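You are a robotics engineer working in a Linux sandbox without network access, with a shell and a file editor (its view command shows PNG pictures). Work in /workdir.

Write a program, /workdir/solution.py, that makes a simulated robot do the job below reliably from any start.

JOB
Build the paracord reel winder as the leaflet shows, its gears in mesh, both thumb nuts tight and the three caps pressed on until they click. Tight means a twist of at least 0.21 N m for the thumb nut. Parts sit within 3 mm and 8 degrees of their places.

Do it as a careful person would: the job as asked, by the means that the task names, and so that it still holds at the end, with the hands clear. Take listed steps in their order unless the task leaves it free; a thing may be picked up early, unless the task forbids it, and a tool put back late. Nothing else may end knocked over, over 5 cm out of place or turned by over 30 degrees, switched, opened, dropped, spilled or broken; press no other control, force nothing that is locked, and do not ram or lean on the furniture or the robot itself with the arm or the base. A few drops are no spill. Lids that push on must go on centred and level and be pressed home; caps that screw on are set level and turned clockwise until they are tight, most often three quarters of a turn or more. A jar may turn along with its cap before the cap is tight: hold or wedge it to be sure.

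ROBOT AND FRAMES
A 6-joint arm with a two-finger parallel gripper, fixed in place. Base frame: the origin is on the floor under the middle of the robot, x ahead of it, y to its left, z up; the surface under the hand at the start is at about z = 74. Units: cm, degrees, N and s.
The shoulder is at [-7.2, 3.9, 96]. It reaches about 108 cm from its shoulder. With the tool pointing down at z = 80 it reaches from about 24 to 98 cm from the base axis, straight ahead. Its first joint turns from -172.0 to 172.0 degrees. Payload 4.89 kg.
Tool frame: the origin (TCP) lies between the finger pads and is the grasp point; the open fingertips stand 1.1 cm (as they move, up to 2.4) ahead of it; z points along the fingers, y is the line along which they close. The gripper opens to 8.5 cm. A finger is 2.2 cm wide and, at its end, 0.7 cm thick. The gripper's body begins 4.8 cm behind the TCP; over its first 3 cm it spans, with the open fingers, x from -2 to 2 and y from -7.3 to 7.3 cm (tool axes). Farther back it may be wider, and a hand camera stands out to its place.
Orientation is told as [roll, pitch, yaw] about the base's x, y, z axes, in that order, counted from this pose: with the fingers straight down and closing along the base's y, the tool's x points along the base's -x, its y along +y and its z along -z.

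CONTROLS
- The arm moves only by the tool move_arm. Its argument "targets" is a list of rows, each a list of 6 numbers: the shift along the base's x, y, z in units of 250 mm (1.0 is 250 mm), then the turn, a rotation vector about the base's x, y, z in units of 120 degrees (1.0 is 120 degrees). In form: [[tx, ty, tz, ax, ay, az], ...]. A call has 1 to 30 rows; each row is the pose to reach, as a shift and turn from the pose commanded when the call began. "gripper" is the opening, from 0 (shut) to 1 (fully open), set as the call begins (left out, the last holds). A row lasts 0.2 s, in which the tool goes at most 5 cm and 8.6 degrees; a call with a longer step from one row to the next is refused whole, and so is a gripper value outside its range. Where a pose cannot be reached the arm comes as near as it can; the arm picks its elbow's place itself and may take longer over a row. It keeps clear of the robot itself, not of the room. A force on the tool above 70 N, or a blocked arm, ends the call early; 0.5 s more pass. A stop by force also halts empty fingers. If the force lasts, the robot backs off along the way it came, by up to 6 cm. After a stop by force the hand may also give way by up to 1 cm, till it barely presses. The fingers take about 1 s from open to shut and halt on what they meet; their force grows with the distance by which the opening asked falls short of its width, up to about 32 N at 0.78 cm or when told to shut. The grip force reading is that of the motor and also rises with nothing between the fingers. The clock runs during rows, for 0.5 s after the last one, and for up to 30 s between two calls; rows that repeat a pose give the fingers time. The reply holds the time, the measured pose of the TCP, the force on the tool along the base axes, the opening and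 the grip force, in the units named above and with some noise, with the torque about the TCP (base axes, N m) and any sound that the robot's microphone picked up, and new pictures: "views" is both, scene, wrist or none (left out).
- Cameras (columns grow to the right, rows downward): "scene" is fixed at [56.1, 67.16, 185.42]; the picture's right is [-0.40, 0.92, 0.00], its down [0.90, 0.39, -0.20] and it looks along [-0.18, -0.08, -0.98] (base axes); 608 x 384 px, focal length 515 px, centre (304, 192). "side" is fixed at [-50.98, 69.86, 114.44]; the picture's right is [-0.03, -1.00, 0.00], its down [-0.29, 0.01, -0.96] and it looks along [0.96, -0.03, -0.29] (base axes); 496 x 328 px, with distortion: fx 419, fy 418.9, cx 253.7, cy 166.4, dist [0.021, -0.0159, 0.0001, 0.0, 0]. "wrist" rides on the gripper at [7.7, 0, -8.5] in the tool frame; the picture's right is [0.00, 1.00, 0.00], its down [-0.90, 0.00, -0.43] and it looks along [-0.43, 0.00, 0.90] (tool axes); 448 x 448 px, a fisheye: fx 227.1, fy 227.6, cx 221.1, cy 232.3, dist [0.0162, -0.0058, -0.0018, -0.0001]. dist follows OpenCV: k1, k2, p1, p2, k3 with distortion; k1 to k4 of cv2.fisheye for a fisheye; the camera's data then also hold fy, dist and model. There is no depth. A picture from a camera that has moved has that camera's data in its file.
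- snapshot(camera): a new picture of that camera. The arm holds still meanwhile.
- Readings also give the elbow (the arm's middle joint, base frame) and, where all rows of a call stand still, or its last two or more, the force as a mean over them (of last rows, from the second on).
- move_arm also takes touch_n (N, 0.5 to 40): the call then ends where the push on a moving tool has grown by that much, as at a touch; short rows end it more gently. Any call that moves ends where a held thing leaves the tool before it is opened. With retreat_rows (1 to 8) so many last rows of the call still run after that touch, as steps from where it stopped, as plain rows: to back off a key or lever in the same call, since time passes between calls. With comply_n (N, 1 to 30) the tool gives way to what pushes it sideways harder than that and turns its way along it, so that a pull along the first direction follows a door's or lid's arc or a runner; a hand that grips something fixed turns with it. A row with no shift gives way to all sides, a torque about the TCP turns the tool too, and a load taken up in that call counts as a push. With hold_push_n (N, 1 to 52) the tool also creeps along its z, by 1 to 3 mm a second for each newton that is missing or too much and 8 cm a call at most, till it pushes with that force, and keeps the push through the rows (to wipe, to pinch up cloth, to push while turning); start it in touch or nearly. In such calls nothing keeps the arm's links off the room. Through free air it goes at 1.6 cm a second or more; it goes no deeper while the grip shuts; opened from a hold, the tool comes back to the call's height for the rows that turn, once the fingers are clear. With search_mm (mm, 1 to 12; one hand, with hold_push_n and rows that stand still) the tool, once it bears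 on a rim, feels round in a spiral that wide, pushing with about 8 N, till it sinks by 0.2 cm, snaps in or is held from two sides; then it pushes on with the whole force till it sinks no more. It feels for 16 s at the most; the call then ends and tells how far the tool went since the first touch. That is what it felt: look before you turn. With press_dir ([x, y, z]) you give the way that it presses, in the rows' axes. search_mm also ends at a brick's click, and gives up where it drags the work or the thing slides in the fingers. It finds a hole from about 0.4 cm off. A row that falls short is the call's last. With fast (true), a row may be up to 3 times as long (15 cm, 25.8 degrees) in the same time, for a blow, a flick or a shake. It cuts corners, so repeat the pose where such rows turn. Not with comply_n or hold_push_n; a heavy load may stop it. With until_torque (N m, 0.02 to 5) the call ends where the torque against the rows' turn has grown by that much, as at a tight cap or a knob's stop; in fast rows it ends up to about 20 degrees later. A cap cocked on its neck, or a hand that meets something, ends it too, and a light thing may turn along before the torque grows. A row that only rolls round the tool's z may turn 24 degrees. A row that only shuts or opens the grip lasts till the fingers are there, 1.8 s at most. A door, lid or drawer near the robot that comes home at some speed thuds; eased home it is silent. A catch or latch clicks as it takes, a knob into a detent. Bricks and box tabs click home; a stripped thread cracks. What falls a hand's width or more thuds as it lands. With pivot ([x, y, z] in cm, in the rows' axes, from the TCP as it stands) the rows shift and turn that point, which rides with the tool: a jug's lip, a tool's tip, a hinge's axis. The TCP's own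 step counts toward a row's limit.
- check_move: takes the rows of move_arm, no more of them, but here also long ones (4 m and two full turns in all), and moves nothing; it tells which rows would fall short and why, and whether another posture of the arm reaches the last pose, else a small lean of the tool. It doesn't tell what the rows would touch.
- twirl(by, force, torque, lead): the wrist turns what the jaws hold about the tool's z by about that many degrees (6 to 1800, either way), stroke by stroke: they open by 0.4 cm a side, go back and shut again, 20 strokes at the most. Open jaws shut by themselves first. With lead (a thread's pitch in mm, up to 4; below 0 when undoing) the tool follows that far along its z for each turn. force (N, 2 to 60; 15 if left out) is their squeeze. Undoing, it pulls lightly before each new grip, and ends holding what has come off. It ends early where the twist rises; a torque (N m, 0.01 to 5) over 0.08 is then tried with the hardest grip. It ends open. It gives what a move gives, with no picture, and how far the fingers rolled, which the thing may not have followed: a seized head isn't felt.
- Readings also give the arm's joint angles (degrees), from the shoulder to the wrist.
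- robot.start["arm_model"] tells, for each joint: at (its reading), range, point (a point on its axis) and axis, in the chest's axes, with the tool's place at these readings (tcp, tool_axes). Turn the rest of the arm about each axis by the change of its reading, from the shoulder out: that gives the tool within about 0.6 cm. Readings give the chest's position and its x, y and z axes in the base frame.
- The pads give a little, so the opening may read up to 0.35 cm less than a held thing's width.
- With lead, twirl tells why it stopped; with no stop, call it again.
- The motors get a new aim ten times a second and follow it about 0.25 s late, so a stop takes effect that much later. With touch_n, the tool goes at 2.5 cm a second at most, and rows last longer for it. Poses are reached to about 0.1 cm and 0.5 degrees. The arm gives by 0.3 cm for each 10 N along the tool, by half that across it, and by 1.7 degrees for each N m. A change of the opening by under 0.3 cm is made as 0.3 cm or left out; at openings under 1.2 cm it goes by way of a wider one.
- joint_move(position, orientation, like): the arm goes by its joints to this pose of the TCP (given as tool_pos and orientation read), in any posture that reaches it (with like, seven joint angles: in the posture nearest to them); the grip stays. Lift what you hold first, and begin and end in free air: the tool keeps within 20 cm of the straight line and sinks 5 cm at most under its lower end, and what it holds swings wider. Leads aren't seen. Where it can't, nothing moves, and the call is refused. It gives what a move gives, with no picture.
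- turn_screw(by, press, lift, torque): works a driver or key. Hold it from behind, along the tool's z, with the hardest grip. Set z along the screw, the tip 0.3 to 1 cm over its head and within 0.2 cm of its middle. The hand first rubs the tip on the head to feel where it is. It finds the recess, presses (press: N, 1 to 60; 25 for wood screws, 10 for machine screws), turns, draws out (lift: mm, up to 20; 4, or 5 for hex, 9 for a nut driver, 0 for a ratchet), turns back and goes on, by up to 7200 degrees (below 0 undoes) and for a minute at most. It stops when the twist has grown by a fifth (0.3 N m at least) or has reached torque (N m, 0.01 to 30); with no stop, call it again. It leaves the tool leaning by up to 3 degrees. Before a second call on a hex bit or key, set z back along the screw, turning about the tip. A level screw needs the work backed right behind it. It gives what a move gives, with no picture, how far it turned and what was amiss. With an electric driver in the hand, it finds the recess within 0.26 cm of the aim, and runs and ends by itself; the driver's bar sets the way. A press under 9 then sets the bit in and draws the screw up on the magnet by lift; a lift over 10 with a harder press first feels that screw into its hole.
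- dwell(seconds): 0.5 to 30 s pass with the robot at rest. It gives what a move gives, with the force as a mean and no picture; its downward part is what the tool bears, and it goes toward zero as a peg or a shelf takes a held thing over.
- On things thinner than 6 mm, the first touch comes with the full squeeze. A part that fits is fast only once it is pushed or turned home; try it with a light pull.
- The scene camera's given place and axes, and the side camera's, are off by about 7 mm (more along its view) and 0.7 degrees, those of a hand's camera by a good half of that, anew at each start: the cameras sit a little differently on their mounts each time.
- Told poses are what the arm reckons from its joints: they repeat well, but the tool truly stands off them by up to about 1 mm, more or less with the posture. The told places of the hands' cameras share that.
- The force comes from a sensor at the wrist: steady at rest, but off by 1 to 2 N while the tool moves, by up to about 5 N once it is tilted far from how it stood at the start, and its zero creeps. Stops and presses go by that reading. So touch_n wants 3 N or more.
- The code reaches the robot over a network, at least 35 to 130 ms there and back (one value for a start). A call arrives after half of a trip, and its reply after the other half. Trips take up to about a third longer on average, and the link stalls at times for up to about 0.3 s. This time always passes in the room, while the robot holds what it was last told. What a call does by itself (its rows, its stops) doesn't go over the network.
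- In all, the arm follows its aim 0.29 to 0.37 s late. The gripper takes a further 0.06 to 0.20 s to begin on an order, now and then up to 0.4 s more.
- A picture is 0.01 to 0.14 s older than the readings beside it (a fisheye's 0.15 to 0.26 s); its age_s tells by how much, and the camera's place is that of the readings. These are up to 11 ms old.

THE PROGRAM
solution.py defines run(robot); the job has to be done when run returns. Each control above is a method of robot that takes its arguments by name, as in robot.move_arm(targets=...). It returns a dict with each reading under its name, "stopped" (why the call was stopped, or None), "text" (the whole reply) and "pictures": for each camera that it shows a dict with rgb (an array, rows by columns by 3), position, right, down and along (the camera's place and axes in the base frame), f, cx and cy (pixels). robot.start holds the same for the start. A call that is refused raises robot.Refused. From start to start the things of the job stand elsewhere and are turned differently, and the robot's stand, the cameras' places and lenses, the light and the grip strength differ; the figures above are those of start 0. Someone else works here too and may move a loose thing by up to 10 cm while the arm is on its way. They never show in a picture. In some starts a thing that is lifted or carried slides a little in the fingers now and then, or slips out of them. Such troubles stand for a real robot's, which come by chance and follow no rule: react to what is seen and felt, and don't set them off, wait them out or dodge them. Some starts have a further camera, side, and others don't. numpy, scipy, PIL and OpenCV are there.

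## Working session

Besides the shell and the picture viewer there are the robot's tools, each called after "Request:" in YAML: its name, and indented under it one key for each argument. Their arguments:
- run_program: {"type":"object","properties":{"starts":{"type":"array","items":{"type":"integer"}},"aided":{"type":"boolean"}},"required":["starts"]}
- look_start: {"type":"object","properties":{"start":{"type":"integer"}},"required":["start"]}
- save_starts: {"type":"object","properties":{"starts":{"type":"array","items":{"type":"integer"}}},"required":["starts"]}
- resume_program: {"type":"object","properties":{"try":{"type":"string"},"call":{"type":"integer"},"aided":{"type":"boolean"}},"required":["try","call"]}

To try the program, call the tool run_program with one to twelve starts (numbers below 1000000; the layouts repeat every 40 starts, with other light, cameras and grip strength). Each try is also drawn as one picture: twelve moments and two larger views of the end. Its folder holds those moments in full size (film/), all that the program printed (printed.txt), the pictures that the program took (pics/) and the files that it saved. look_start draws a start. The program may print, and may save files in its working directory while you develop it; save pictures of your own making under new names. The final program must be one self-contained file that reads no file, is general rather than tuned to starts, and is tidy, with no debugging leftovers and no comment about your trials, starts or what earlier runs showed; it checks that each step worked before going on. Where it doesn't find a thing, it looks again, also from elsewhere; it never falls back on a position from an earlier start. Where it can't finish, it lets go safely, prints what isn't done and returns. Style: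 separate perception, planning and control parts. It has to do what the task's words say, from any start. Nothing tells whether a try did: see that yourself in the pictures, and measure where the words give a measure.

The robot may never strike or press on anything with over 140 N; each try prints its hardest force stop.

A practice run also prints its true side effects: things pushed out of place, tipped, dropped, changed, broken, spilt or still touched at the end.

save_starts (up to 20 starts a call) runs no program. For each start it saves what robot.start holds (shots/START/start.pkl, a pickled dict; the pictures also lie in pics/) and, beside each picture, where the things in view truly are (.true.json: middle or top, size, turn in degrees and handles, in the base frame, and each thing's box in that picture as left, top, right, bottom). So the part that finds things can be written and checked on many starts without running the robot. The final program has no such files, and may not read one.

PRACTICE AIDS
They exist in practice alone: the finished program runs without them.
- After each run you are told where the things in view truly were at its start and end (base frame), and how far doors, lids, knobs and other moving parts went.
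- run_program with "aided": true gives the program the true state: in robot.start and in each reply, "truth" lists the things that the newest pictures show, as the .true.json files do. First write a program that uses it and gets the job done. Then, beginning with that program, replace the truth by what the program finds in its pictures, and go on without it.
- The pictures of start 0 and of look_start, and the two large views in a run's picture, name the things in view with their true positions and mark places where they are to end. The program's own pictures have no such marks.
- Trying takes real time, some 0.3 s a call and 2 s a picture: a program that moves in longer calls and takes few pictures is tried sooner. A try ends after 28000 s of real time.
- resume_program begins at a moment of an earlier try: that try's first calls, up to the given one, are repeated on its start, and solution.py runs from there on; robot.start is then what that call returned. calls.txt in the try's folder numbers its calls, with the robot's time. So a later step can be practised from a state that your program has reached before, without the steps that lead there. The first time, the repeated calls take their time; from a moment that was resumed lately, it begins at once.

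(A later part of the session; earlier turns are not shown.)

View /workdir/runs/024_start8/film.png

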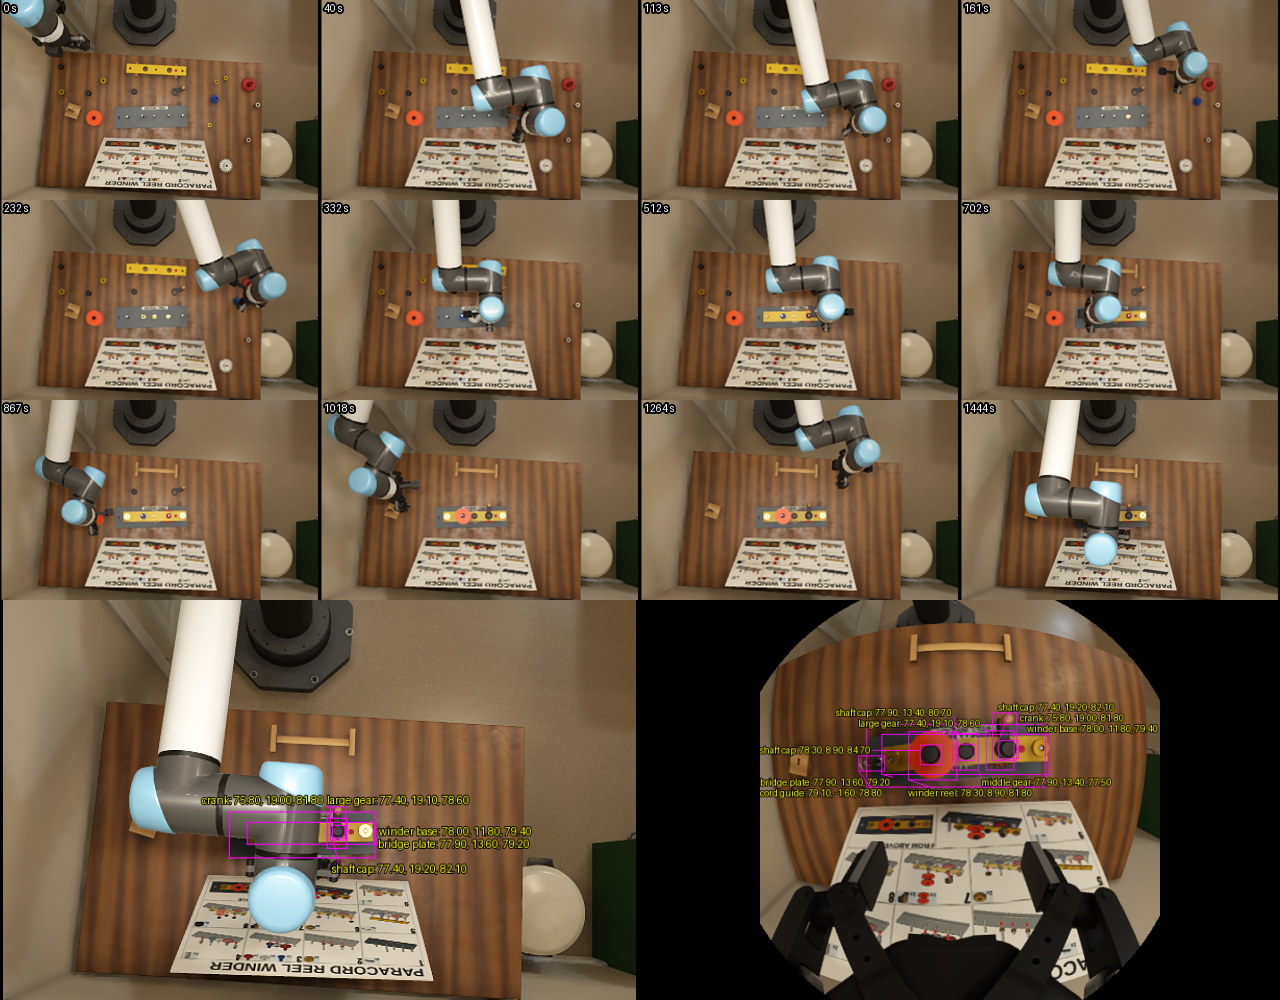

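```bash
cd /workdir && wc -l src/*.py && cat src/00_head.py src/10_geometry.py src/15_gripper.py src/25_kit.py
```

```text
    17 src/00_head.py
    86 src/10_geometry.py
    53 src/15_gripper.py
   294 src/20_camera.py
   216 src/25_kit.py
   144 src/30_site.py
   372 src/35_parts.py
   187 src/50_planning.py
   229 src/55_grasps.py
   145 src/60_control.py
   321 src/65_handling.py
   136 src/70_job.py
  2200 total
"""Builds the paracord reel winder as its leaflet shows.

Perception finds the table, the leaflet, the base and the loose parts by fitting their edges and
colours to the pictures.  Planning picks grasps and paths that the arm reaches without touching
anything.  Control moves the arm and feels each part home.  The job ties them together.
"""

import contextlib
import copy
import functools
import itertools
import math
from dataclasses import dataclass

import cv2
import numpy as np
from scipy.spatial.transform import Rotation
# ----------------------------------------------------------------------------------------------
# Geometry helpers.  Lengths are in cm, angles in degrees, poses are 4x4 matrices.
# ----------------------------------------------------------------------------------------------

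UP = np.array([0.0, 0.0, 1.0])
TOOL_DOWN = np.diag([-1.0, 1.0, -1.0])


def rotation(vector):
    return Rotation.from_rotvec(vector, degrees=True).as_matrix()


def rotation_vector(matrix):
    return Rotation.from_matrix(matrix).as_rotvec(degrees=True)


def pose(position=(0, 0, 0), axes=None):
    result = np.eye(4)
    result[:3, 3] = position
    if axes is not None:
        result[:3, :3] = axes
    return result


def upright(x, y, z, yaw=0.0):
    return pose((x, y, z), rotation((0, 0, yaw)))


def tool_axes(yaw, lean=0.0):
    """Fingers down, pointing `lean` degrees towards the heading `yaw`; the camera is behind."""
    return rotation((0, 0, yaw)) @ rotation((0, -lean, 0)) @ TOOL_DOWN


def inverse(frame):
    return pose(-frame[:3, 3] @ frame[:3, :3], frame[:3, :3].T)


def carry(frame, points):
    return np.asarray(points, float) @ frame[:3, :3].T + frame[:3, 3]


def shifted(frame, shift):
    return pose(frame[:3, 3] + shift, frame[:3, :3])


def turned(frame, vector, about=None):
    about = frame[:3, 3] if about is None else np.asarray(about, float)
    turn = rotation(vector)
    return pose(about + turn @ (frame[:3, 3] - about), turn @ frame[:3, :3])


def slide(frame, values, about=None):
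    """The frame moved over the table by (x, y, yaw)."""
    return shifted(turned(frame, (0.0, 0.0, values[2]), about), (values[0], values[1], 0.0))


def yaw_of(frame):
    """Heading of a frame, read from its y axis (which a lean of the tool leaves level)."""
    return math.degrees(math.atan2(-frame[0, 1], frame[1, 1]))


def lean_of(tool):
    """The lean of a tool pose, as tool_axes counts it."""
    return math.degrees(math.atan2(tool[:3, 2] @ heading(yaw_of(tool)), -tool[2, 2]))


def tilt_of(frame):
    """How far a frame's z axis is from pointing up."""
    return math.degrees(math.acos(np.clip(frame[2, 2], -1.0, 1.0)))


def heading(yaw):
    return np.array([math.cos(math.radians(yaw)), math.sin(math.radians(yaw)), 0.0])


def bearing(vector):
    return math.degrees(math.atan2(vector[1], vector[0]))


def wrap(angle, period=360.0):
    return (angle + period / 2) % period - period / 2


def gap(a, b):
    """Distance between two points, seen from above."""
    return math.hypot(a[0] - b[0], a[1] - b[1])
# ----------------------------------------------------------------------------------------------
# The robot
# ----------------------------------------------------------------------------------------------

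FULL_OPENING = 8.5
FINGER_HALF_WIDTH = 1.1
FISHEYE_RADIUS = 236
CAMERA_IN_TOOL = np.array([7.7, 0.0, -8.5])
SHOULDER = np.array([6.0, 0.0, 96.0])
UPPER_ARM, FOREARM, WRIST_ASIDE, WRIST_LINK, TOOL_LENGTH = 42.5, 39.2, 13.4, 10.0, 24.2


def finger_reach(opening):
    """How far the fingertips stand ahead of the TCP at this opening."""
    return -3.3 + math.sqrt(5.715 ** 2 - (opening / 2 - 0.6) ** 2)


def gripper_blocks(opening):
    """What the gripper hides from its camera, as blocks (low corner, high corner) in the tool frame."""
    tip, half = finger_reach(opening), opening / 2
    blocks = [((-2.0, -4.5, -7.8), (2.0, 4.5, -4.8)), ((-3.8, -4.5, -14.0), (3.8, 4.5, -7.8))]
    for inner, outer, width, back, front in ((half, half + 0.8, FINGER_HALF_WIDTH, tip - 3.8, tip),
                                             (half + 0.7, half + 1.5, 0.8, tip - 3.8, tip - 1.0),
                                             (half / 2 + 0.45, half / 2 + 5.1, 1.9, -9.0, tip - 3.9)):
        blocks.append(((-width, inner, back), (width, outer, front)))
        blocks.append(((-width, -outer, back), (width, -inner, front)))
    return [(np.array(low), np.array(high)) for low, high in blocks]


def box_skin(low, high, spacing):
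    """Points all over the surface of a box."""
    ticks = [np.linspace(a, b, 2 + int((b - a) / spacing)) for a, b in zip(low, high)]
    block = np.stack(np.meshgrid(*ticks), -1).reshape(-1, 3)
    return block[np.any((block == low) | (block == high), 1)]


@functools.cache
def gripper_points(opening):
    """Points all over the hand, with its camera and connector, in the tool frame."""
    tip, half = finger_reach(opening), opening / 2
    swing = 0.58 - math.asin((half - 0.6) / 5.715)
    knuckle, heel = (3.06 + 3.17 * math.cos(swing), -8.35 + 3.17 * math.sin(swing)), (half + 2.55, tip - 5.1)
    finger = [box_skin((-FINGER_HALF_WIDTH, half, tip - 3.8), (FINGER_HALF_WIDTH, half + 0.75, tip), 0.4),
              box_skin((-0.8, half + 0.75, tip - 4.0), (0.8, half + 1.45, tip - 1.1), 0.5)]
    for start, end, width in (((half + 1.0, tip - 4.2), heel, 1.1), (heel, knuckle, 1.4), (knuckle, (3.06, -8.35), 1.0),
                              ((half + 0.75, tip - 4.45), (1.32, -7.75), 1.95)):
        way = np.subtract(end, start)
        bar = box_skin((-width, -0.55, -0.55), (width, np.linalg.norm(way) + 0.55, 0.55), 0.7)
        finger.append(carry(pose((0, *start), rotation((bearing(way), 0, 0))), bar))
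    finger = np.vstack(finger)
    boxes = (((-2.0, -4.0, -7.8), (2.0, 4.0, -4.8)), ((-3.8, -4.2, -14.0), (3.8, 4.2, -7.8)),
             ((3.5, -2.2, -13.0), (10.5, 2.2, -7.2)), ((-6.3, -3.0, -13.0), (-3.5, 3.0, -7.7)))
    return np.vstack([finger, finger * (1, -1, 1)] + [box_skin(low, high, 0.85) for low, high in boxes])
# ----------------------------------------------------------------------------------------------
# The kit: its parts and their places, as the leaflet shows them
# ----------------------------------------------------------------------------------------------

BASE_LENGTH, BASE_WIDTH, BASE_TOP = 30.5, 9.0, 1.35
PIN_X = (-12.95, -7.365, -1.585, 2.973, 9.444)
PIN_TOP = (6.8, 8.22, 6.87, 10.87, 6.8)
SLOT_X = 13.43
LABEL = (-7.29, 3.78, -4.38, -3.04)
PLATE_HALF = (12.8, 2.0)
BASE_TOUCH, PLATE_PRESSES = (13.0, -2.5), (-10.3, 6.4)     # bare places for the fingertips
NUT_TRAVEL = 0.76
GUIDE_EYE = np.array([(-0.2, -0.95, 7.0), (0.2, 0.95, 8.9)])


def base_shape():
    x, y = BASE_LENGTH / 2, BASE_WIDTH / 2
    shape = Shape(0.2).frame(-x, x, -y, y, BASE_TOP).frame(-x, x, -y, y, 0.0, 0.3).block(-x, x, -y, y, 0, BASE_TOP)
    shape.frame(*LABEL, BASE_TOP, 0.5).frame(SLOT_X - 0.23, SLOT_X + 0.23, -0.64, 0.64, BASE_TOP)
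    for pin, top in zip(PIN_X, PIN_TOP):
        shape.drum(0.38, BASE_TOP, top - 0.1, pin)
    return shape


def tube_shape(radius, height):
    shape = Shape(0.1).ring(radius, height).ring(0.42, height).drum(radius, 0, height)
    return shape.ring(radius, 0.0, weight=0.4).ring(0.42, 0.0)


def nut_shape():
    shape = Shape(0.1).ring(1.36, 1.38).ring(0.44, 1.38).ring(1.36, 0.55, weight=0.5).drum(1.36, 0.55, 1.38)
    return shape.ring(0.8, 0.05).ring(0.8, 0.55).ring(0.44, 0.05).drum(0.8, 0.05, 0.55, weight=0)


def cap_shape():
    shape = Shape(0.1).ring(0.96, 1.4, weight=0.3).ring(1.18, 1.05).ring(1.18, 0.0, weight=0.5).ring(0.5, 0.0)
    return shape.drum(1.18, 0, 1.05).drum(0.96, 1.05, 1.4, weight=0)


def gear_shape(teeth, root, tip, hub, squared):
    shape = Shape().drum(tip, 0, 1.0, weight=0).drum(1.03, 1.0, hub).ring(1.03, hub).ring(0.43, 0.0)
    for index, z, side in itertools.product(range(teeth), (0.0, 1.0), (-1, 1)):
        shape.line(*carry(upright(0, 0, z, 360 * index / teeth), [(root, 0.25 * side, 0), (tip, 0.11 * side, 0)]))
    if not squared:
        return shape.ring(0.43, hub)
    shape.frame(-0.66, 0.66, -0.66, 0.66, 4.7).ring(0.43, 4.7).posts(0.66, 0.66, hub, 4.7, 0.3)
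    return shape.block(-0.66, 0.66, -0.66, 0.66, hub, 4.7)


def plate_shape():
    x, y = PLATE_HALF
    shape = Shape(0.15).frame(-x, x, -y, y, 0.8).block(-x, x, -y, y, 0, 0.8).ring(0.555, 0.8, -8.41)
    for x, radius in ((-11.2, 0.43), (-5.6, 1.1), (0.175, 0.43), (4.74, 1.1), (11.2, 0.43)):
        shape.ring(radius, 0.8, x)
    return shape


def reel_shape():
    shape = Shape().ring(3.1, 4.1).ring(3.1, 0.3, weight=0.5).frame(-0.72, 0.72, -0.72, 0.72, 4.1, 2.0)
    return shape.drum(3.1, 3.8, 4.1, weight=0).drum(3.1, 0, 0.3, weight=0).drum(1.43, 0.3, 3.8)


def crank_shape():
    shape = Shape().ring(1.53, 1.4).ring(1.53, 0.0, weight=0.4).drum(1.53, 0, 1.4).frame(-0.71, 0.71, -0.71, 0.71, 1.4)
    shape.drum(0.81, 0.73, 3.6, -3.78, weight=0.4).ring(0.52, 4.0, -3.78, weight=0.3).block(-4.5, -1, -0.75, 0.75, 0, 0.73)
    for y, z in itertools.product((-0.75, 0.75), (0.0, 0.73)):
        shape.line((-1.4, y, z), (-4.5, y, z))
    return shape.drum(0.55, 3.6, 4.0, -3.78, weight=0)


def guide_shape():
    shape = Shape().drum(0.44, 1.35, 7.0).drum(0.76, 0.9, 1.35).ring(0.76, 1.35).ring(0.76, 0.9, weight=0.5)
    shape.block(-0.18, 0.18, -0.58, 0.58, 0, 0.9).frame(-0.18, 0.18, -0.58, 0.58, 0).posts(0.18, 0.58, 0, 0.9)
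    shape.clear.append(GUIDE_EYE)
    for radius in (0.58, 0.95):
        eye = [(0.0, radius * x, 7.9 + radius * y) for x, y, _ in map(heading, range(0, 360, 20))]
        for index, corner in enumerate(eye):
            shape.line(eye[index - 1], corner)
    return shape


def holder_shape():
    """The wooden block in which the cord guide stands."""
    return Shape().frame(-2.8, 2.8, -2.8, 2.8, 0.95).block(-2.8, 2.8, -2.8, 2.8, -0.5, 0.95)


def sticks_shape():
    """The wooden sticks on which the bridge plate lies."""
    return Shape().block(-8.3, -6.3, -3.2, 3.2, -1.2, 0).block(6.3, 8.3, -3.2, 3.2, -1.2, 0).block(-7, 7, -1, 1, -1.2, 0)


@dataclass(eq=False)
class Kind:
    """A kind of part."""
    name: str
    shape: Shape
    radius: float
    height: float
    face: tuple = ()           # inner radius, outer radius and height of a ring of even colour
    tints: tuple = ()          # how that colour may show against the table's wood
    width: float = 0.0         # where the fingers take it
    tips: tuple = ()           # heights of the fingertips over its foot, the best first
    period: int = 0            # the turn after which it looks the same; 0 if it is round
    oblong: tuple = ()         # half the length and width of its face, if that is a rectangle
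    turns: tuple = (0,)        # the turns to try when looking for it
    look_alikes: tuple = (0,)  # further turns after which it looks nearly the same
    rest: float = 0.0          # height of its foot while it lies ready
    stand: Shape = None        # what it then lies on, if not the table
    wiggles: tuple = ()        # the turns to and fro that bring it into line with its seat
    tilts: tuple = (0,)        # the tilts about its y axis in which it can rest on a table
    slack: float = 3.0         # how far from the first of these it may be let go, to fall into it
    waists: tuple = ()         # heights on its axis, with its widths there, at which it can be taken when fallen

    def __post_init__(self):
        self.lying = self.shape + self.stand if self.stand else self.shape

    def resting(self, tilt):
        """Its pose in this tilt, with its middle over the origin and its lowest point at z = 0."""
        frame = pose(axes=rotation((0, tilt, 0))) @ upright(0, 0, -self.height / 2)
        return shifted(frame, -carry(frame, np.vstack(self.shape.solids()))[:, 2].min() * UP)


BRASS = [(-0.07, 0.5, 0.05), (-0.32, -0.15, 0.7)]     # in plain light and in glare
STEEL, BLACK, WHITE = [(-0.33, -0.4, 0.55)], [(-0.29, -0.41, -0.5)], [(-0.33, -0.4, 0.7)]
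BLUE, RED, YELLOW = [(-0.82, -1.23, -0.4)], [(0.98, -0.4, -0.2)], [(-0.19, 0.75, 0.45)]
ORANGE, PALE_WOOD = [(0.6, 0.2, 0.3)], [(-0.08, 0.05, 0.3)]
BASE = Kind("base", base_shape(), 15.9, max(PIN_TOP))
BUSH = Kind("bush", tube_shape(0.89, 0.87), 0.9, 0.87, (0.5, 0.8, 0.87), BRASS, 1.8, (0.2,),
            tilts=(0, 90), waists=((0.45, 1.8),), slack=40)
PILLAR = Kind("pillar", tube_shape(0.9, 3.4), 0.9, 3.4, (0.5, 0.8, 3.4), STEEL, 1.8, (1.0, 2.1),
              tilts=(0, 90), waists=((1.9, 1.8), (2.6, 1.8)), slack=6)
NUT = Kind("thumb nut", nut_shape(), 1.4, 1.4, (0.6, 1.25, 1.4), BRASS, 2.78, (0.3,),
           tilts=(0, 90, 180), waists=((0.95, 2.78),), slack=15)
CAP = Kind("cap", cap_shape(), 1.2, 1.4, (0.0, 1.0, 1.4), BLACK, 2.36, (0.25,),
           tilts=(0, 90, 180), waists=((0.6, 2.36),), slack=30)
SMALL_GEAR = Kind("small gear", gear_shape(12, 1.5, 2.04, 3.45, True), 2.05, 4.7, (0.7, 1.5, 1.0), BLUE,
                  2.07, (1.8, 2.3), period=90, turns=range(0, 30, 4), look_alikes=range(0, 90, 30),
                  wiggles=(12, 20), tilts=(0, 109), waists=((2.6, 2.07),), slack=30)
MIDDLE_GEAR = Kind("middle gear", gear_shape(18, 2.4, 2.97, 2.4, False), 3.0, 2.4, (1.2, 2.4, 1.0), WHITE,
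                   2.07, (1.25,), period=20, turns=range(0, 20, 3),
                   wiggles=(12, 20, 20), tilts=(0, 144, 180), waists=((0.5, 5.9),), slack=55)
LARGE_GEAR = Kind("large gear", gear_shape(20, 2.7, 3.25, 3.45, True), 3.25, 4.7, (1.2, 2.7, 1.0), RED,
                  2.07, (1.3, 2.0), period=90, turns=range(0, 18, 3), look_alikes=range(0, 90, 18),
                  wiggles=(12, 20, 20), tilts=(0, 124), waists=((2.8, 2.07),), slack=40)
PLATE = Kind("bridge plate", plate_shape(), 13.0, 0.8, (0.6, 1.8, 0.8), YELLOW,
             4.0, (-0.7, 0.0, 0.15), period=360, oblong=PLATE_HALF, turns=(-2, 0, 2), look_alikes=(0, 180),
             rest=1.2, stand=sticks_shape(), wiggles=(1.5, 1.5))
REEL = Kind("reel", reel_shape(), 3.1, 4.1, (1.2, 2.9, 4.1), ORANGE,
            6.2, (1.2, 2.0), period=90, turns=range(0, 90, 9),
            wiggles=(12, 25, 35), tilts=(0, 90), waists=((3.9, 6.2),), slack=25)
CRANK = Kind("crank", crank_shape(), 4.6, 4.0, (0.9, 1.4, 1.4), BLACK,
             3.08, (0.25,), period=360, turns=range(0, 360, 6), wiggles=(12, 25, 35))
GUIDE = Kind("cord guide", guide_shape(), 4.0, 8.9, (1.2, 2.7, 0.95), PALE_WOOD + STEEL + BLACK,
             0.94, (4.6, 5.3, 5.9, 3.9, 3.2, 2.4), period=180, oblong=(2.8, 2.8), turns=(-4, 0, 4), look_alikes=(0, 90),
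             rest=0.5, stand=holder_shape(), wiggles=(10, 15), tilts=(93.4,), slack=60,
             waists=((4.4, 0.94), (5.2, 0.94), (3.6, 0.94)))


@dataclass(eq=False)
class Step:
    """A part's place on the base, and the height of its foot where it first meets pin or slot."""
    kind: Kind
    x: float
    z: float
    entry: float
    yaw: float = 0.0

    @property
    def seat(self):
        return upright(self.x, 0, self.z, self.yaw)

    @property
    def leeway(self):
        """How far over its seat the part may stay when it is let go: a nut is yet to be turned down, a cap to be pressed."""
        return {NUT: NUT_TRAVEL + 0.22, CAP: 0.5}.get(self.kind, 0.3)


def on_pin(kind, pin, z, yaw=0.0):
    return Step(kind, PIN_X[pin], z, PIN_TOP[pin], yaw)


STEPS = [on_pin(BUSH, 1, 1.38), on_pin(BUSH, 2, 1.38), on_pin(BUSH, 3, 1.38),
         on_pin(SMALL_GEAR, 3, 2.28), on_pin(MIDDLE_GEAR, 2, 2.28, 10.0), on_pin(LARGE_GEAR, 1, 2.28),
         on_pin(PILLAR, 0, 1.38), on_pin(PILLAR, 4, 1.38),
         Step(PLATE, (PIN_X[0] + PIN_X[4]) / 2, 4.8, max(PIN_TOP)),
         on_pin(NUT, 0, 5.6), on_pin(NUT, 4, 5.6),
         on_pin(REEL, 3, 5.76), on_pin(CRANK, 1, 5.76, 90.0),
         on_pin(CAP, 1, PIN_TOP[1] - 0.86), on_pin(CAP, 2, PIN_TOP[2] - 0.86), on_pin(CAP, 3, PIN_TOP[3] - 0.86),
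         Step(GUIDE, SLOT_X, 0.42, BASE_TOP)]


@dataclass(eq=False)
class Part:
    """A loose part; `stocked` while it is still on the holder or sticks in which it came."""
    kind: Kind
    frame: np.ndarray
    stocked: bool = False

    @property
    def shape(self):
        return self.kind.lying if self.stocked else self.kind.shape

    @property
    def position(self):
        return self.frame[:3, 3]

    @property
    def middle(self):
        return carry(self.frame, self.kind.height / 2 * UP)

    @property
    def fallen(self):
        return tilt_of(self.frame) > 30

    def at(self, frame):
        return Part(self.kind, frame, self.stocked)
```

```bash
cd /workdir && cat src/50_planning.py src/55_grasps.py
```

```text
# ----------------------------------------------------------------------------------------------
# Planning: what the arm reaches, and what is in its way
# ----------------------------------------------------------------------------------------------

WALL_GAPS = (2.2, 0.0, 15.0)     # room beside the table: right, behind, left
ROLL_LIMIT = 168.0
LOWER_HALF = np.array([(0, 0, -1)] + [heading(yaw) * c - UP * s for yaw in range(0, 360, 45)
                                      for c, s in ((1, 0), (0.71, 0.71))])


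def posture(tool):
    """The last joint's angle and balls (centre, radius) round the arm; None if out of reach."""
    axis = tool[:3, 2]
    wrist = tool[:3, 3] - TOOL_LENGTH * axis
    swing = bearing(wrist - SHOULDER) - math.degrees(math.asin(WRIST_ASIDE / max(gap(wrist, SHOULDER), 14.0)))
    ahead, left = heading(swing), heading(swing + 90)
    back = np.cross(left, axis)
    back /= np.linalg.norm(back)
    knuckle = wrist + WRIST_LINK * back
    forearm_end = knuckle - WRIST_ASIDE * left
    span = np.linalg.norm(forearm_end - SHOULDER)
    if not 22.0 < span < UPPER_ARM + FOREARM - 0.9:
        return None
    rise = math.asin((forearm_end - SHOULDER)[2] / span)
    rise += math.acos((UPPER_ARM ** 2 + span ** 2 - FOREARM ** 2) / (2 * UPPER_ARM * span))
    elbow = SHOULDER + UPPER_ARM * (ahead * math.cos(rise) + UP * math.sin(rise))
    links = ((elbow, elbow + 15 * left, 6.5), (elbow, forearm_end, 4.5), (forearm_end - 1.8 * left, knuckle, 4.5),
             (knuckle + 2 * back, wrist, 4.5), (wrist - 2 * axis, wrist + 10 * axis, 4.5))
    balls = np.array([(*centre, radius) for start, end, radius in links for centre in np.linspace(start, end, 5)])
    roll = math.degrees(math.atan2(np.cross(back, tool[:3, 0]) @ axis, back @ tool[:3, 0]))
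    return roll, balls


class Relief:
    """A height map of the table with the leaflet and these (shape, pose) things on it.

    It is kept in copies that are widened by growing margins.
    """

    CELL, MARGINS, RIM = 0.2, (0.25, 0.6, 1.3), 4.0

    def __init__(self, table, leaflet, things):
        self.table, self.to_table, self.costs = table, inverse(table.frame), {}
        size = np.ceil(2 * (table.half + self.RIM) / self.CELL).astype(int)
        heights = np.full(size[::-1], table.z, np.float32)
        if leaflet is None:
            heights += LEAFLET_LENGTH
        else:
            cells = grid(*(np.arange(count) * self.CELL - half - self.RIM for count, half in zip(size, table.half)))
            x, y, _ = np.moveaxis(carry(inverse(leaflet) @ table.frame, cells), -1, 0)
            lean = math.radians(LEAFLET_LEAN)
            rise = np.clip((y + 0.25) / math.tan(lean), 0.0, LEAFLET_LENGTH * math.cos(lean))
            heights += rise * (np.abs(x) < LEAFLET_WIDTH / 2 + 0.4)
        for corners in (carry(frame, solid) for shape, frame in things for solid in shape.solids()):
            outline = cv2.convexHull(np.round(self._cells(corners)).astype(np.int32))
            mask = cv2.fillConvexPoly(np.zeros(heights.shape, np.uint8), outline, 1) > 0
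            heights[mask] = np.maximum(heights[mask], corners[:, 2].max())
        self.maps = [cv2.dilate(heights, cv2.getStructuringElement(cv2.MORPH_ELLIPSE, (2 * round(margin / self.CELL) + 1,) * 2))
                     for margin in self.MARGINS]

    def _cells(self, points):
        return (carry(self.to_table, points)[..., :2] + self.table.half + self.RIM) / self.CELL

    def heights(self, points, level):
        columns, rows = np.round(self._cells(points)).astype(int).T
        inside = (columns >= 0) & (rows >= 0) & (columns < self.maps[0].shape[1]) & (rows < self.maps[0].shape[0])
        heights = np.full(len(points), self.table.z)
        heights[inside] = self.maps[level][rows[inside], columns[inside]]
        return heights

    def wall_room(self, points):
        x, y, _ = carry(self.to_table, points).T
        (length, depth), (right, behind, left) = self.table.half, WALL_GAPS
        return np.minimum(np.minimum(length + right - x, depth + behind - y), length + left + x)

    def arm_room(self, tool, opening):
        """How far arm and hand stay off the walls and the arm off things; negative where it cannot take this pose."""
        arm = posture(tool)
        if arm is None or abs(arm[0]) > ROLL_LIMIT:
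            return -100.0
        centres, radii = arm[1][:, :3], arm[1][:, 3]
        hand = carry(tool, gripper_points(round(opening, 1))[::7])
        room = min((self.wall_room(centres) - radii).min(), self.wall_room(hand).min())
        for level, margin, left in ((2, 1.5, 1.5), (1, 0.6, 0.5), (0, 0.2, -100.0)):
            if self.lift_needed((centres[:, None] + (radii[:, None, None] + margin) * LOWER_HALF).reshape(-1, 3), level) < 0:
                break
            room = min(room, left)
        return room

    def lift_needed(self, points, level):
        """How far these points have to rise to be above everything."""
        return (self.heights(points, level) - points[:, 2]).max()

    def crowding(self, tool, opening):
        """A cost for how close this pose comes to things and walls; infinite where it touches them."""
        points = carry(tool, gripper_points(round(opening, 1)))
        if self.lift_needed(points, 0) > -0.1:
            return math.inf
        room = self.arm_room(tool, opening)
        if room < 0:
            return math.inf
        close = [cost for level, cost in ((1, 2.0), (2, 0.7)) if self.lift_needed(points, level) > -0.1]
        return sum(close) + 0.8 * max(0.0, 3.5 - room) + 3.0 * max(0.0, 1.0 - room) + max(0.0, abs(posture(tool)[0]) - 140) / 20

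    def descent_cost(self, tool, opening, headroom):
        """The cost of coming down to this pose from above; infinite where that cannot be done."""
        key = (tool.round(2) + 0.0).tobytes(), opening, headroom
        if key not in self.costs:
            cost = self.crowding(tool, opening)
            self.costs[key] = cost if cost < math.inf and self.arm_room(shifted(tool, headroom * UP), opening) >= 0 else math.inf
        return self.costs[key]


def relief_of(scene, without=None):
    return Relief(scene.table, scene.leaflet, scene.things(without))


def blend(start, goal, turn):
    """Poses in small steps from start to goal, with the tool turning by `turn` about the vertical."""
    yaw, lean = yaw_of(start), lean_of(start)
    count = 1 + int(max(gap(start[:3, 3], goal[:3, 3]) / 2.0, abs(turn) / 7.0, abs(lean_of(goal) - lean) / 5.0))
    between = [pose(start[:3, 3] + share * (goal[:3, 3] - start[:3, 3]),
                    tool_axes(yaw + share * turn, lean + share * (lean_of(goal) - lean)))
               for share in np.arange(1, count) / count]
    return [start, *between, goal]


def arch(relief, poses, points, level, lowest):
    """The same way, rising no earlier and staying up no longer than these points of the hand need."""
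    needed = []
    for tool in poses:
        placed = carry(tool, points)
        needed.append(tool[2, 3] + max(relief.lift_needed(placed, level) + 1.0 + 0.5 * level, lowest - placed[:, 2].min()))
    needed = np.pad(needed, 1, "edge")
    needed = np.r_[poses[0][2, 3], np.maximum(np.maximum(needed[:-2], needed[2:]), needed[1:-1]), poses[-1][2, 3]]
    heights = np.minimum(np.maximum.accumulate(needed), np.maximum.accumulate(needed[::-1])[::-1])
    return [shifted(tool, (z - tool[2, 3]) * UP) for tool, z in zip([poses[0], *poses, poses[-1]], heights)]


def courses(start, goal, hub):
    """Level ways from start to goal, the plainest first: straight, or by a place where the tool turns."""
    middle = (start[:3, 3] + goal[:3, 3]) / 2
    short = wrap(yaw_of(goal) - yaw_of(start))
    for via, turn in itertools.product((None, middle, (middle + hub) / 2, hub), (short, short - math.copysign(360, short))):
        if via is None:
            yield blend(start, goal, turn)
            continue
        for before, after in ((0.0, 1.0), (0.5, 0.5), (0.0, 0.0), (1.0, 1.0)):
            first, second = (pose(via, tool_axes(yaw_of(start) + share * turn, lean_of(end) * (before != after)))
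                             for share, end in ((before, start), (after, goal)))
            yield (blend(start, first, before * turn) + blend(first, second, (after - before) * turn)
                   + blend(second, goal, (1 - after) * turn))


def plan_route(relief, start, goal, openings, load=(), lowest=0.0):
    """A way for the tool over everything, while its opening goes from one value to another.

    load: points of a held part in the tool frame.  lowest: the least height over the table on the way.
    """
    points = np.vstack([gripper_points(opening) for opening in np.unique(np.linspace(*openings, 3).round(1))] + [*load])
    hub = carry(relief.table.frame, (0, 6 - relief.table.half[1], 0))
    hub[2] = min(start[2, 3], goal[2, 3])
    least_room = min(2.0, *(relief.arm_room(tool, max(openings)) for tool in (start, goal))) - 0.3
    for level, floor in ((2, lowest), (1, lowest), (0, lowest), (0, 0.0)):
        for poses in courses(start, goal, hub):
            route = arch(relief, poses, points, level, relief.table.z + floor)
            if all(relief.arm_room(tool, max(openings)) >= max(least_room, -10.0) for tool in route[1:]):
                return route
    return None


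def plan_look(relief, tool, target, distance, lowest, screens=(), yaw=None, lean=0.0):
    """A pose near this one from which the hand camera looks down at the target."""
    options = []
    for trial_yaw, trial_lean, aside in itertools.product(range(0, 360, 15), (-35, -20, -10, 0, 10, 20, 35), (10, -10, 28)):
        axes = tool_axes(trial_yaw, trial_lean)
        eye = target - distance * tool_axes(trial_yaw, trial_lean + aside)[:, 2]
        turn = abs(wrap(trial_yaw - (yaw_of(tool) if yaw is None else yaw)))
        cost = abs(trial_lean + aside - lean) / 10 + abs(aside - 10) / 15 + abs(trial_lean) / 40 + turn / (90 if yaw is None else 15)
        options.append((cost, pose(eye - axes @ CAMERA_IN_TOOL, axes), eye))
    for _, look, eye in sorted(options, key=lambda option: option[0]):
        look = shifted(look, max(0.0, relief.table.z + lowest - look[2, 3]) * UP)
        hidden = any(shape.hides(carry(inverse(frame), eye), carry(inverse(frame), target), 0.0) for shape, frame in screens)
        if not hidden and relief.crowding(shifted(look, -2.0 * UP), FULL_OPENING) < math.inf \
                and relief.arm_room(look, FULL_OPENING) > 3.0:
            return look
    return None
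# ----------------------------------------------------------------------------------------------
# Planning: how to take a part and where to set it
# ----------------------------------------------------------------------------------------------

MOST_LEAN = 65
HEADROOM = 7.0       # free height that a grasp needs above it, for looking and lifting


@dataclass
class Grasp:
    """The tool's pose round a part, the part's width there, and the opening with which the hand comes down."""
    cost: float
    tool: np.ndarray
    width: float
    opening: float = 0.0


@dataclass
class Release:
    """A part's pose where it is let go, and the opening with which the hand goes up."""
    cost: float
    frame: np.ndarray
    opening: float


@dataclass
class Move:
    """A loose part's way to its seat, or to another place on the table."""
    part: Part
    grasp: Grasp
    release: Release
    to_seat: bool


@functools.cache
def grip_on(kind, tips, yaw, lean):
    """The tool's pose in an upright part's frame, with the lowest corner of the fingertips at this height."""
    axes, angle = tool_axes(yaw, lean), math.radians(lean)
    aside = float(np.clip(1.5 * math.tan(angle), -0.7, 0.7))
    height = tips + (FINGER_HALF_WIDTH - abs(aside)) * abs(math.sin(angle))
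    return pose(height * UP - axes @ (aside, 0.0, finger_reach(kind.width)), axes)


def upright_grasps(part, fineness):
    """The ways to take a part that stands on its foot, with angles in steps of `fineness`."""
    kind = part.kind
    leans = range(-MOST_LEAN + MOST_LEAN % fineness, MOST_LEAN + 1, fineness)
    for lean, (rank, tips), yaw in itertools.product(leans, enumerate(kind.tips), range(0, 360, 180 if kind is PLATE else fineness)):
        yield Grasp(abs(lean) / 8 + 0.4 * rank, part.frame @ grip_on(kind, tips, yaw, lean), kind.width)


def waist_grasps(part):
    """The ways to take a fallen part across its axis, with the fingers closing level."""
    along = bearing(part.frame[:3, 2])
    yaws = range(0, 360, 20) if tilt_of(part.frame) > 170 else (along, along + 180)
    for yaw, lean, (waist, width), depth, aside in itertools.product(
            yaws, range(-MOST_LEAN, MOST_LEAN + 1, 5), part.kind.waists, (1.0, 0.6, 0.3), (0.0, -0.5, 0.5)):
        axes = tool_axes(yaw, lean)
        place = carry(part.frame, waist * UP) - axes @ (aside, 0.0, finger_reach(width) - depth)
        yield Grasp((lean / 25) ** 2 + 3 * (1.0 - depth) + abs(aside), pose(place, axes), width)


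def misses(shape, frame, tool, opening):
    """Whether the hand, at this opening, can go straight up and down round a thing."""
    return not shape.lies_over(frame, carry(tool, gripper_points(round(opening, 1))), 0.15).any()


def closes_freely(part, grasp):
    """Whether the fingers, closing on a part, touch it only where they are meant to."""
    points = carry(inverse(part.frame) @ grasp.tool, gripper_points(round(grasp.width + 0.3, 1)))
    return not part.kind.shape.contains(points, 0.1).any()


def plan_release(relief, kind, grasp, held, goals, rise, budget=math.inf):
    """The cheapest of these goals, (cost, pose) pairs, to which the hand can come down by `rise` with a part."""
    best, grip = None, inverse(held)
    for cost, frame in goals:
        if cost >= budget:
            continue
        tool = frame @ grip
        cost += abs(wrap(yaw_of(tool) - yaw_of(grasp.tool))) / 600
        if cost >= budget or abs(lean_of(tool)) > MOST_LEAN + 1:
            continue
        for opening in (grasp.width + 1.0, grasp.width + 2.0)[:1 + (kind is GUIDE)]:
            total = cost + relief.descent_cost(tool, opening, rise)
            if total < budget and misses(kind.shape, frame, tool, opening):
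                best, budget = Release(total, frame, opening), total
    return best


def plan_transfer(scene, part, grasps, goals_for, rise):
    """The best grasp and release for a loose part, or None; goals_for(held) lists the goals for a grasp."""
    relief, best, budget = relief_of(scene, part), None, math.inf
    for grasp, (play, tightness) in itertools.product(sorted(grasps, key=lambda grasp: grasp.cost), ((2.0, 0.0), (1.0, 1.0))):
        cost, opening = grasp.cost + tightness, grasp.width + play
        if cost < budget:
            cost += relief.descent_cost(grasp.tool, opening, HEADROOM)
        if cost < budget and misses(part.shape, part.frame, grasp.tool, opening) and closes_freely(part, grasp):
            held = inverse(grasp.tool) @ part.frame
            release = plan_release(relief, part.kind, grasp, held, goals_for(held, grasp.width), rise, budget - cost)
            if release:
                best, budget = (Grasp(cost, grasp.tool, grasp.width, opening), release), cost + release.cost
    return best


def plan_fitting(scene, part, step):
    """The best way to bring a part to its seat; a bush may be let slide down the end of its shaft.

    Of the fallen parts only the cord guide goes there at once: it cannot be stood on the table first.
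    """
    kind, seat, rise = part.kind, scene.base @ step.seat, step.entry + 2.0 - step.z

    def goals(fineness, tidy_cost=0.0):
        drops = (0.0, 1.0, 2.7) if kind is BUSH else (0.0,)
        listed = [(0.5 * drop, seat @ upright(0, 0, drop, turn)) for drop in drops for turn in range(0, 360, kind.period or fineness)]
        return lambda held, width: [(cost + tidy_cost * tilt_of(TOOL_DOWN @ held[:3, :3]), frame) for cost, frame in listed]

    if part.fallen:
        return plan_transfer(scene, part, waist_grasps(part), goals(5, 0.1), rise) if kind is GUIDE else None
    return (plan_transfer(scene, part, upright_grasps(part, 10), goals(10), rise)
            or plan_transfer(scene, part, upright_grasps(part, 5), goals(5), rise))


def free_spots(scene, part):
    """The places on the table with the most room round them."""
    cells = scene.table.cells(2.0, 8.0).reshape(-1, 3)
    relief = relief_of(scene, part)
    taken = scene.table.cells(1.0).reshape(-1, 3)
    taken = taken[relief.heights(taken, 1) > scene.table.z + 0.1]
    room = np.array([np.linalg.norm(taken - cell, axis=1).min() for cell in cells])
    merit, spots = np.minimum(room, 11.0) - 0.05 * np.linalg.norm(cells - scene.base[:3, 3], axis=1), []
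    for cell, around in zip(cells[np.argsort(-merit)], room[np.argsort(-merit)]):
        if len(spots) < 4 and around > min(part.kind.radius + 1.5, 6.0) and all(gap(cell, spot) > 8 for spot in spots) \
                and relief.arm_room(pose(cell + 4.0 * UP, tool_axes(bearing(cell))), 5.0) > 3.0:
            spots.append(cell)
    return spots


def resting_cost(kind, tilt):
    """A cost for letting a part go in this tilt: it should come to rest on its foot, or else nearer to that."""
    costs = [abs(tilt - rest) / 12 + (rest / 9 if rank else 0.0) for rank, rest in enumerate(kind.tilts)
             if abs(tilt - rest) <= (3.0 if rank else kind.slack)]
    return min(costs, default=math.inf)


def table_goals(relief, kind, spots, held, width):
    """Goals for setting a held part down on one of these spots; a lying one is to point at the robot."""
    corners, goals = np.vstack(kind.shape.solids()), []
    for lean in range(-MOST_LEAN, MOST_LEAN + 1, 5):
        frame = pose(axes=tool_axes(0, lean)) @ held
        cost = resting_cost(kind, tilt_of(frame))
        if cost == math.inf:
            continue
        lowest = carry(frame, corners)[:, 2].min()
        drop = max(0.0, lowest + 0.2 - (gripper_points(round(width, 1)) @ tool_axes(0, lean)[2]).min())
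        frame = shifted(frame, (drop - lowest) * UP - carry(frame, kind.height / 2 * UP) * (1, 1, 0))
        for (rank, spot), yaw in itertools.product(enumerate(spots if drop < 1.0 else ()), range(0, 360, 30)):
            goal = upright(*spot, yaw) @ frame
            away = abs(wrap(bearing(goal[:3, 2]) - bearing(SHOULDER - spot))) * (60 < tilt_of(goal) < 170)
            if kind is not PLATE or relief.lift_needed(carry(goal, kind.shape.edges[:, :3]), 2) < 0:
                goals.append((cost + (lean / 25) ** 2 + 3 * drop + 0.3 * rank + away / 20, goal))
    return sorted(goals, key=lambda goal: goal[0])


def plan_staging(scene, part):
    """A way to move a part to a free place, more nearly upright, from where it can be taken in a better way."""
    goals_for = functools.partial(table_goals, relief_of(scene, part), part.kind, free_spots(scene, part))
    return plan_transfer(scene, part, waist_grasps(part) if part.fallen else upright_grasps(part, 5), goals_for, HEADROOM)


def plan_move(scene, step):
    """The next move for a step: a part to its seat, else that part to a better place, else its neighbour out of the way."""
    parts = [part for part in scene.loose if part.kind is step.kind]
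    parts = [part for part in parts if not part.stocked] or parts
    for to_seat in (True, False):
        plans = [(part, plan_fitting(scene, part, step) if to_seat else plan_staging(scene, part)) for part in parts]
        moves = [Move(part, *plan, to_seat) for part, plan in plans if plan]
        if moves:
            return min(moves, key=lambda move: move.grasp.cost + move.release.cost)
    for part in parts:
        cleared = copy.copy(scene)
        for other in sorted(scene.loose, key=lambda other: gap(other.middle, part.middle))[1:5]:
            cleared.loose = [kept for kept in cleared.loose if kept is not other]
            if plan_staging(cleared, part) and (plan := plan_staging(scene, other)):
                return Move(other, *plan, False)
    return None


def plan_setting_down(scene, part, grasp, held):
    """Where to set the part in the hand down on the table."""
    relief = relief_of(scene)
    goals = table_goals(relief, part.kind, free_spots(scene, part), held, grasp.width)
    return plan_release(relief, part.kind, grasp, held, goals, HEADROOM)


def landing_places(scene, centre, reach):
    """The points round this one at which a part can lie: on the table, or on the broad top of something."""
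    relief = relief_of(scene)
    places = square_cells(centre, reach, 0.3).reshape(-1, 3)
    places[:, 2] = relief.heights(places, 0)
    around = np.array([relief.heights(places + 1.8 * heading(yaw), 0) for yaw in range(0, 360, 30)])
    return places[((np.abs(around - places[:, 2]) < 0.02).mean(0) > 0.4) & (scene.table.inset(places) > 0)]


def plan_sightings(scene, tool, opening, wide):
    """Poses at and beside this one from which to look at the base, past a held part that may be wide."""
    relief = relief_of(scene)
    beside = [shifted(tool, side * scene.base[:3, 1] + UP) for side in (-7.0, 7.0)]
    beside = sorted((look for look in beside if relief.arm_room(look, opening) > 1.0), key=lambda look: gap(look[:3, 3], SHOULDER))
    return beside if wide else [tool] + beside


def plan_twirl(scene, step):
    """The upright grip on a nut from which the hand has the most room for a quarter turn back."""
    seat = scene.base @ step.seat
    relief = relief_of(scene, step)
    costs = [relief.descent_cost(seat @ grip_on(NUT, NUT.tips[0], yaw, 0), NUT.width + 1.0, 5.0) for yaw in range(0, 360, 5)]
    swept = [np.roll(costs, 1 - index)[:21] for index in range(len(costs))]
    index = int(np.argmin([cost.max() + cost.mean() for cost in swept]))
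    return grip_on(NUT, NUT.tips[0], 5 * index, 0) if np.isfinite(swept[index].max()) else None


def plan_press(scene, point, swing=0):
    """The pose in which the shut fingertips, upright, rest on this point and can turn clockwise by `swing`."""
    relief = relief_of(scene)
    tools = [pose(point + finger_reach(0.0) * UP, tool_axes(yaw)) for yaw in range(0, 360, 10)]
    costs = np.array([relief.descent_cost(shifted(tool, 0.4 * UP), 0.0, 4.0) for tool in tools])
    costs = np.max([np.roll(costs, turn // 10) for turn in range(0, swing + 1, 10)], 0)
    return tools[int(costs.argmin())] if costs.min() < math.inf else None
```

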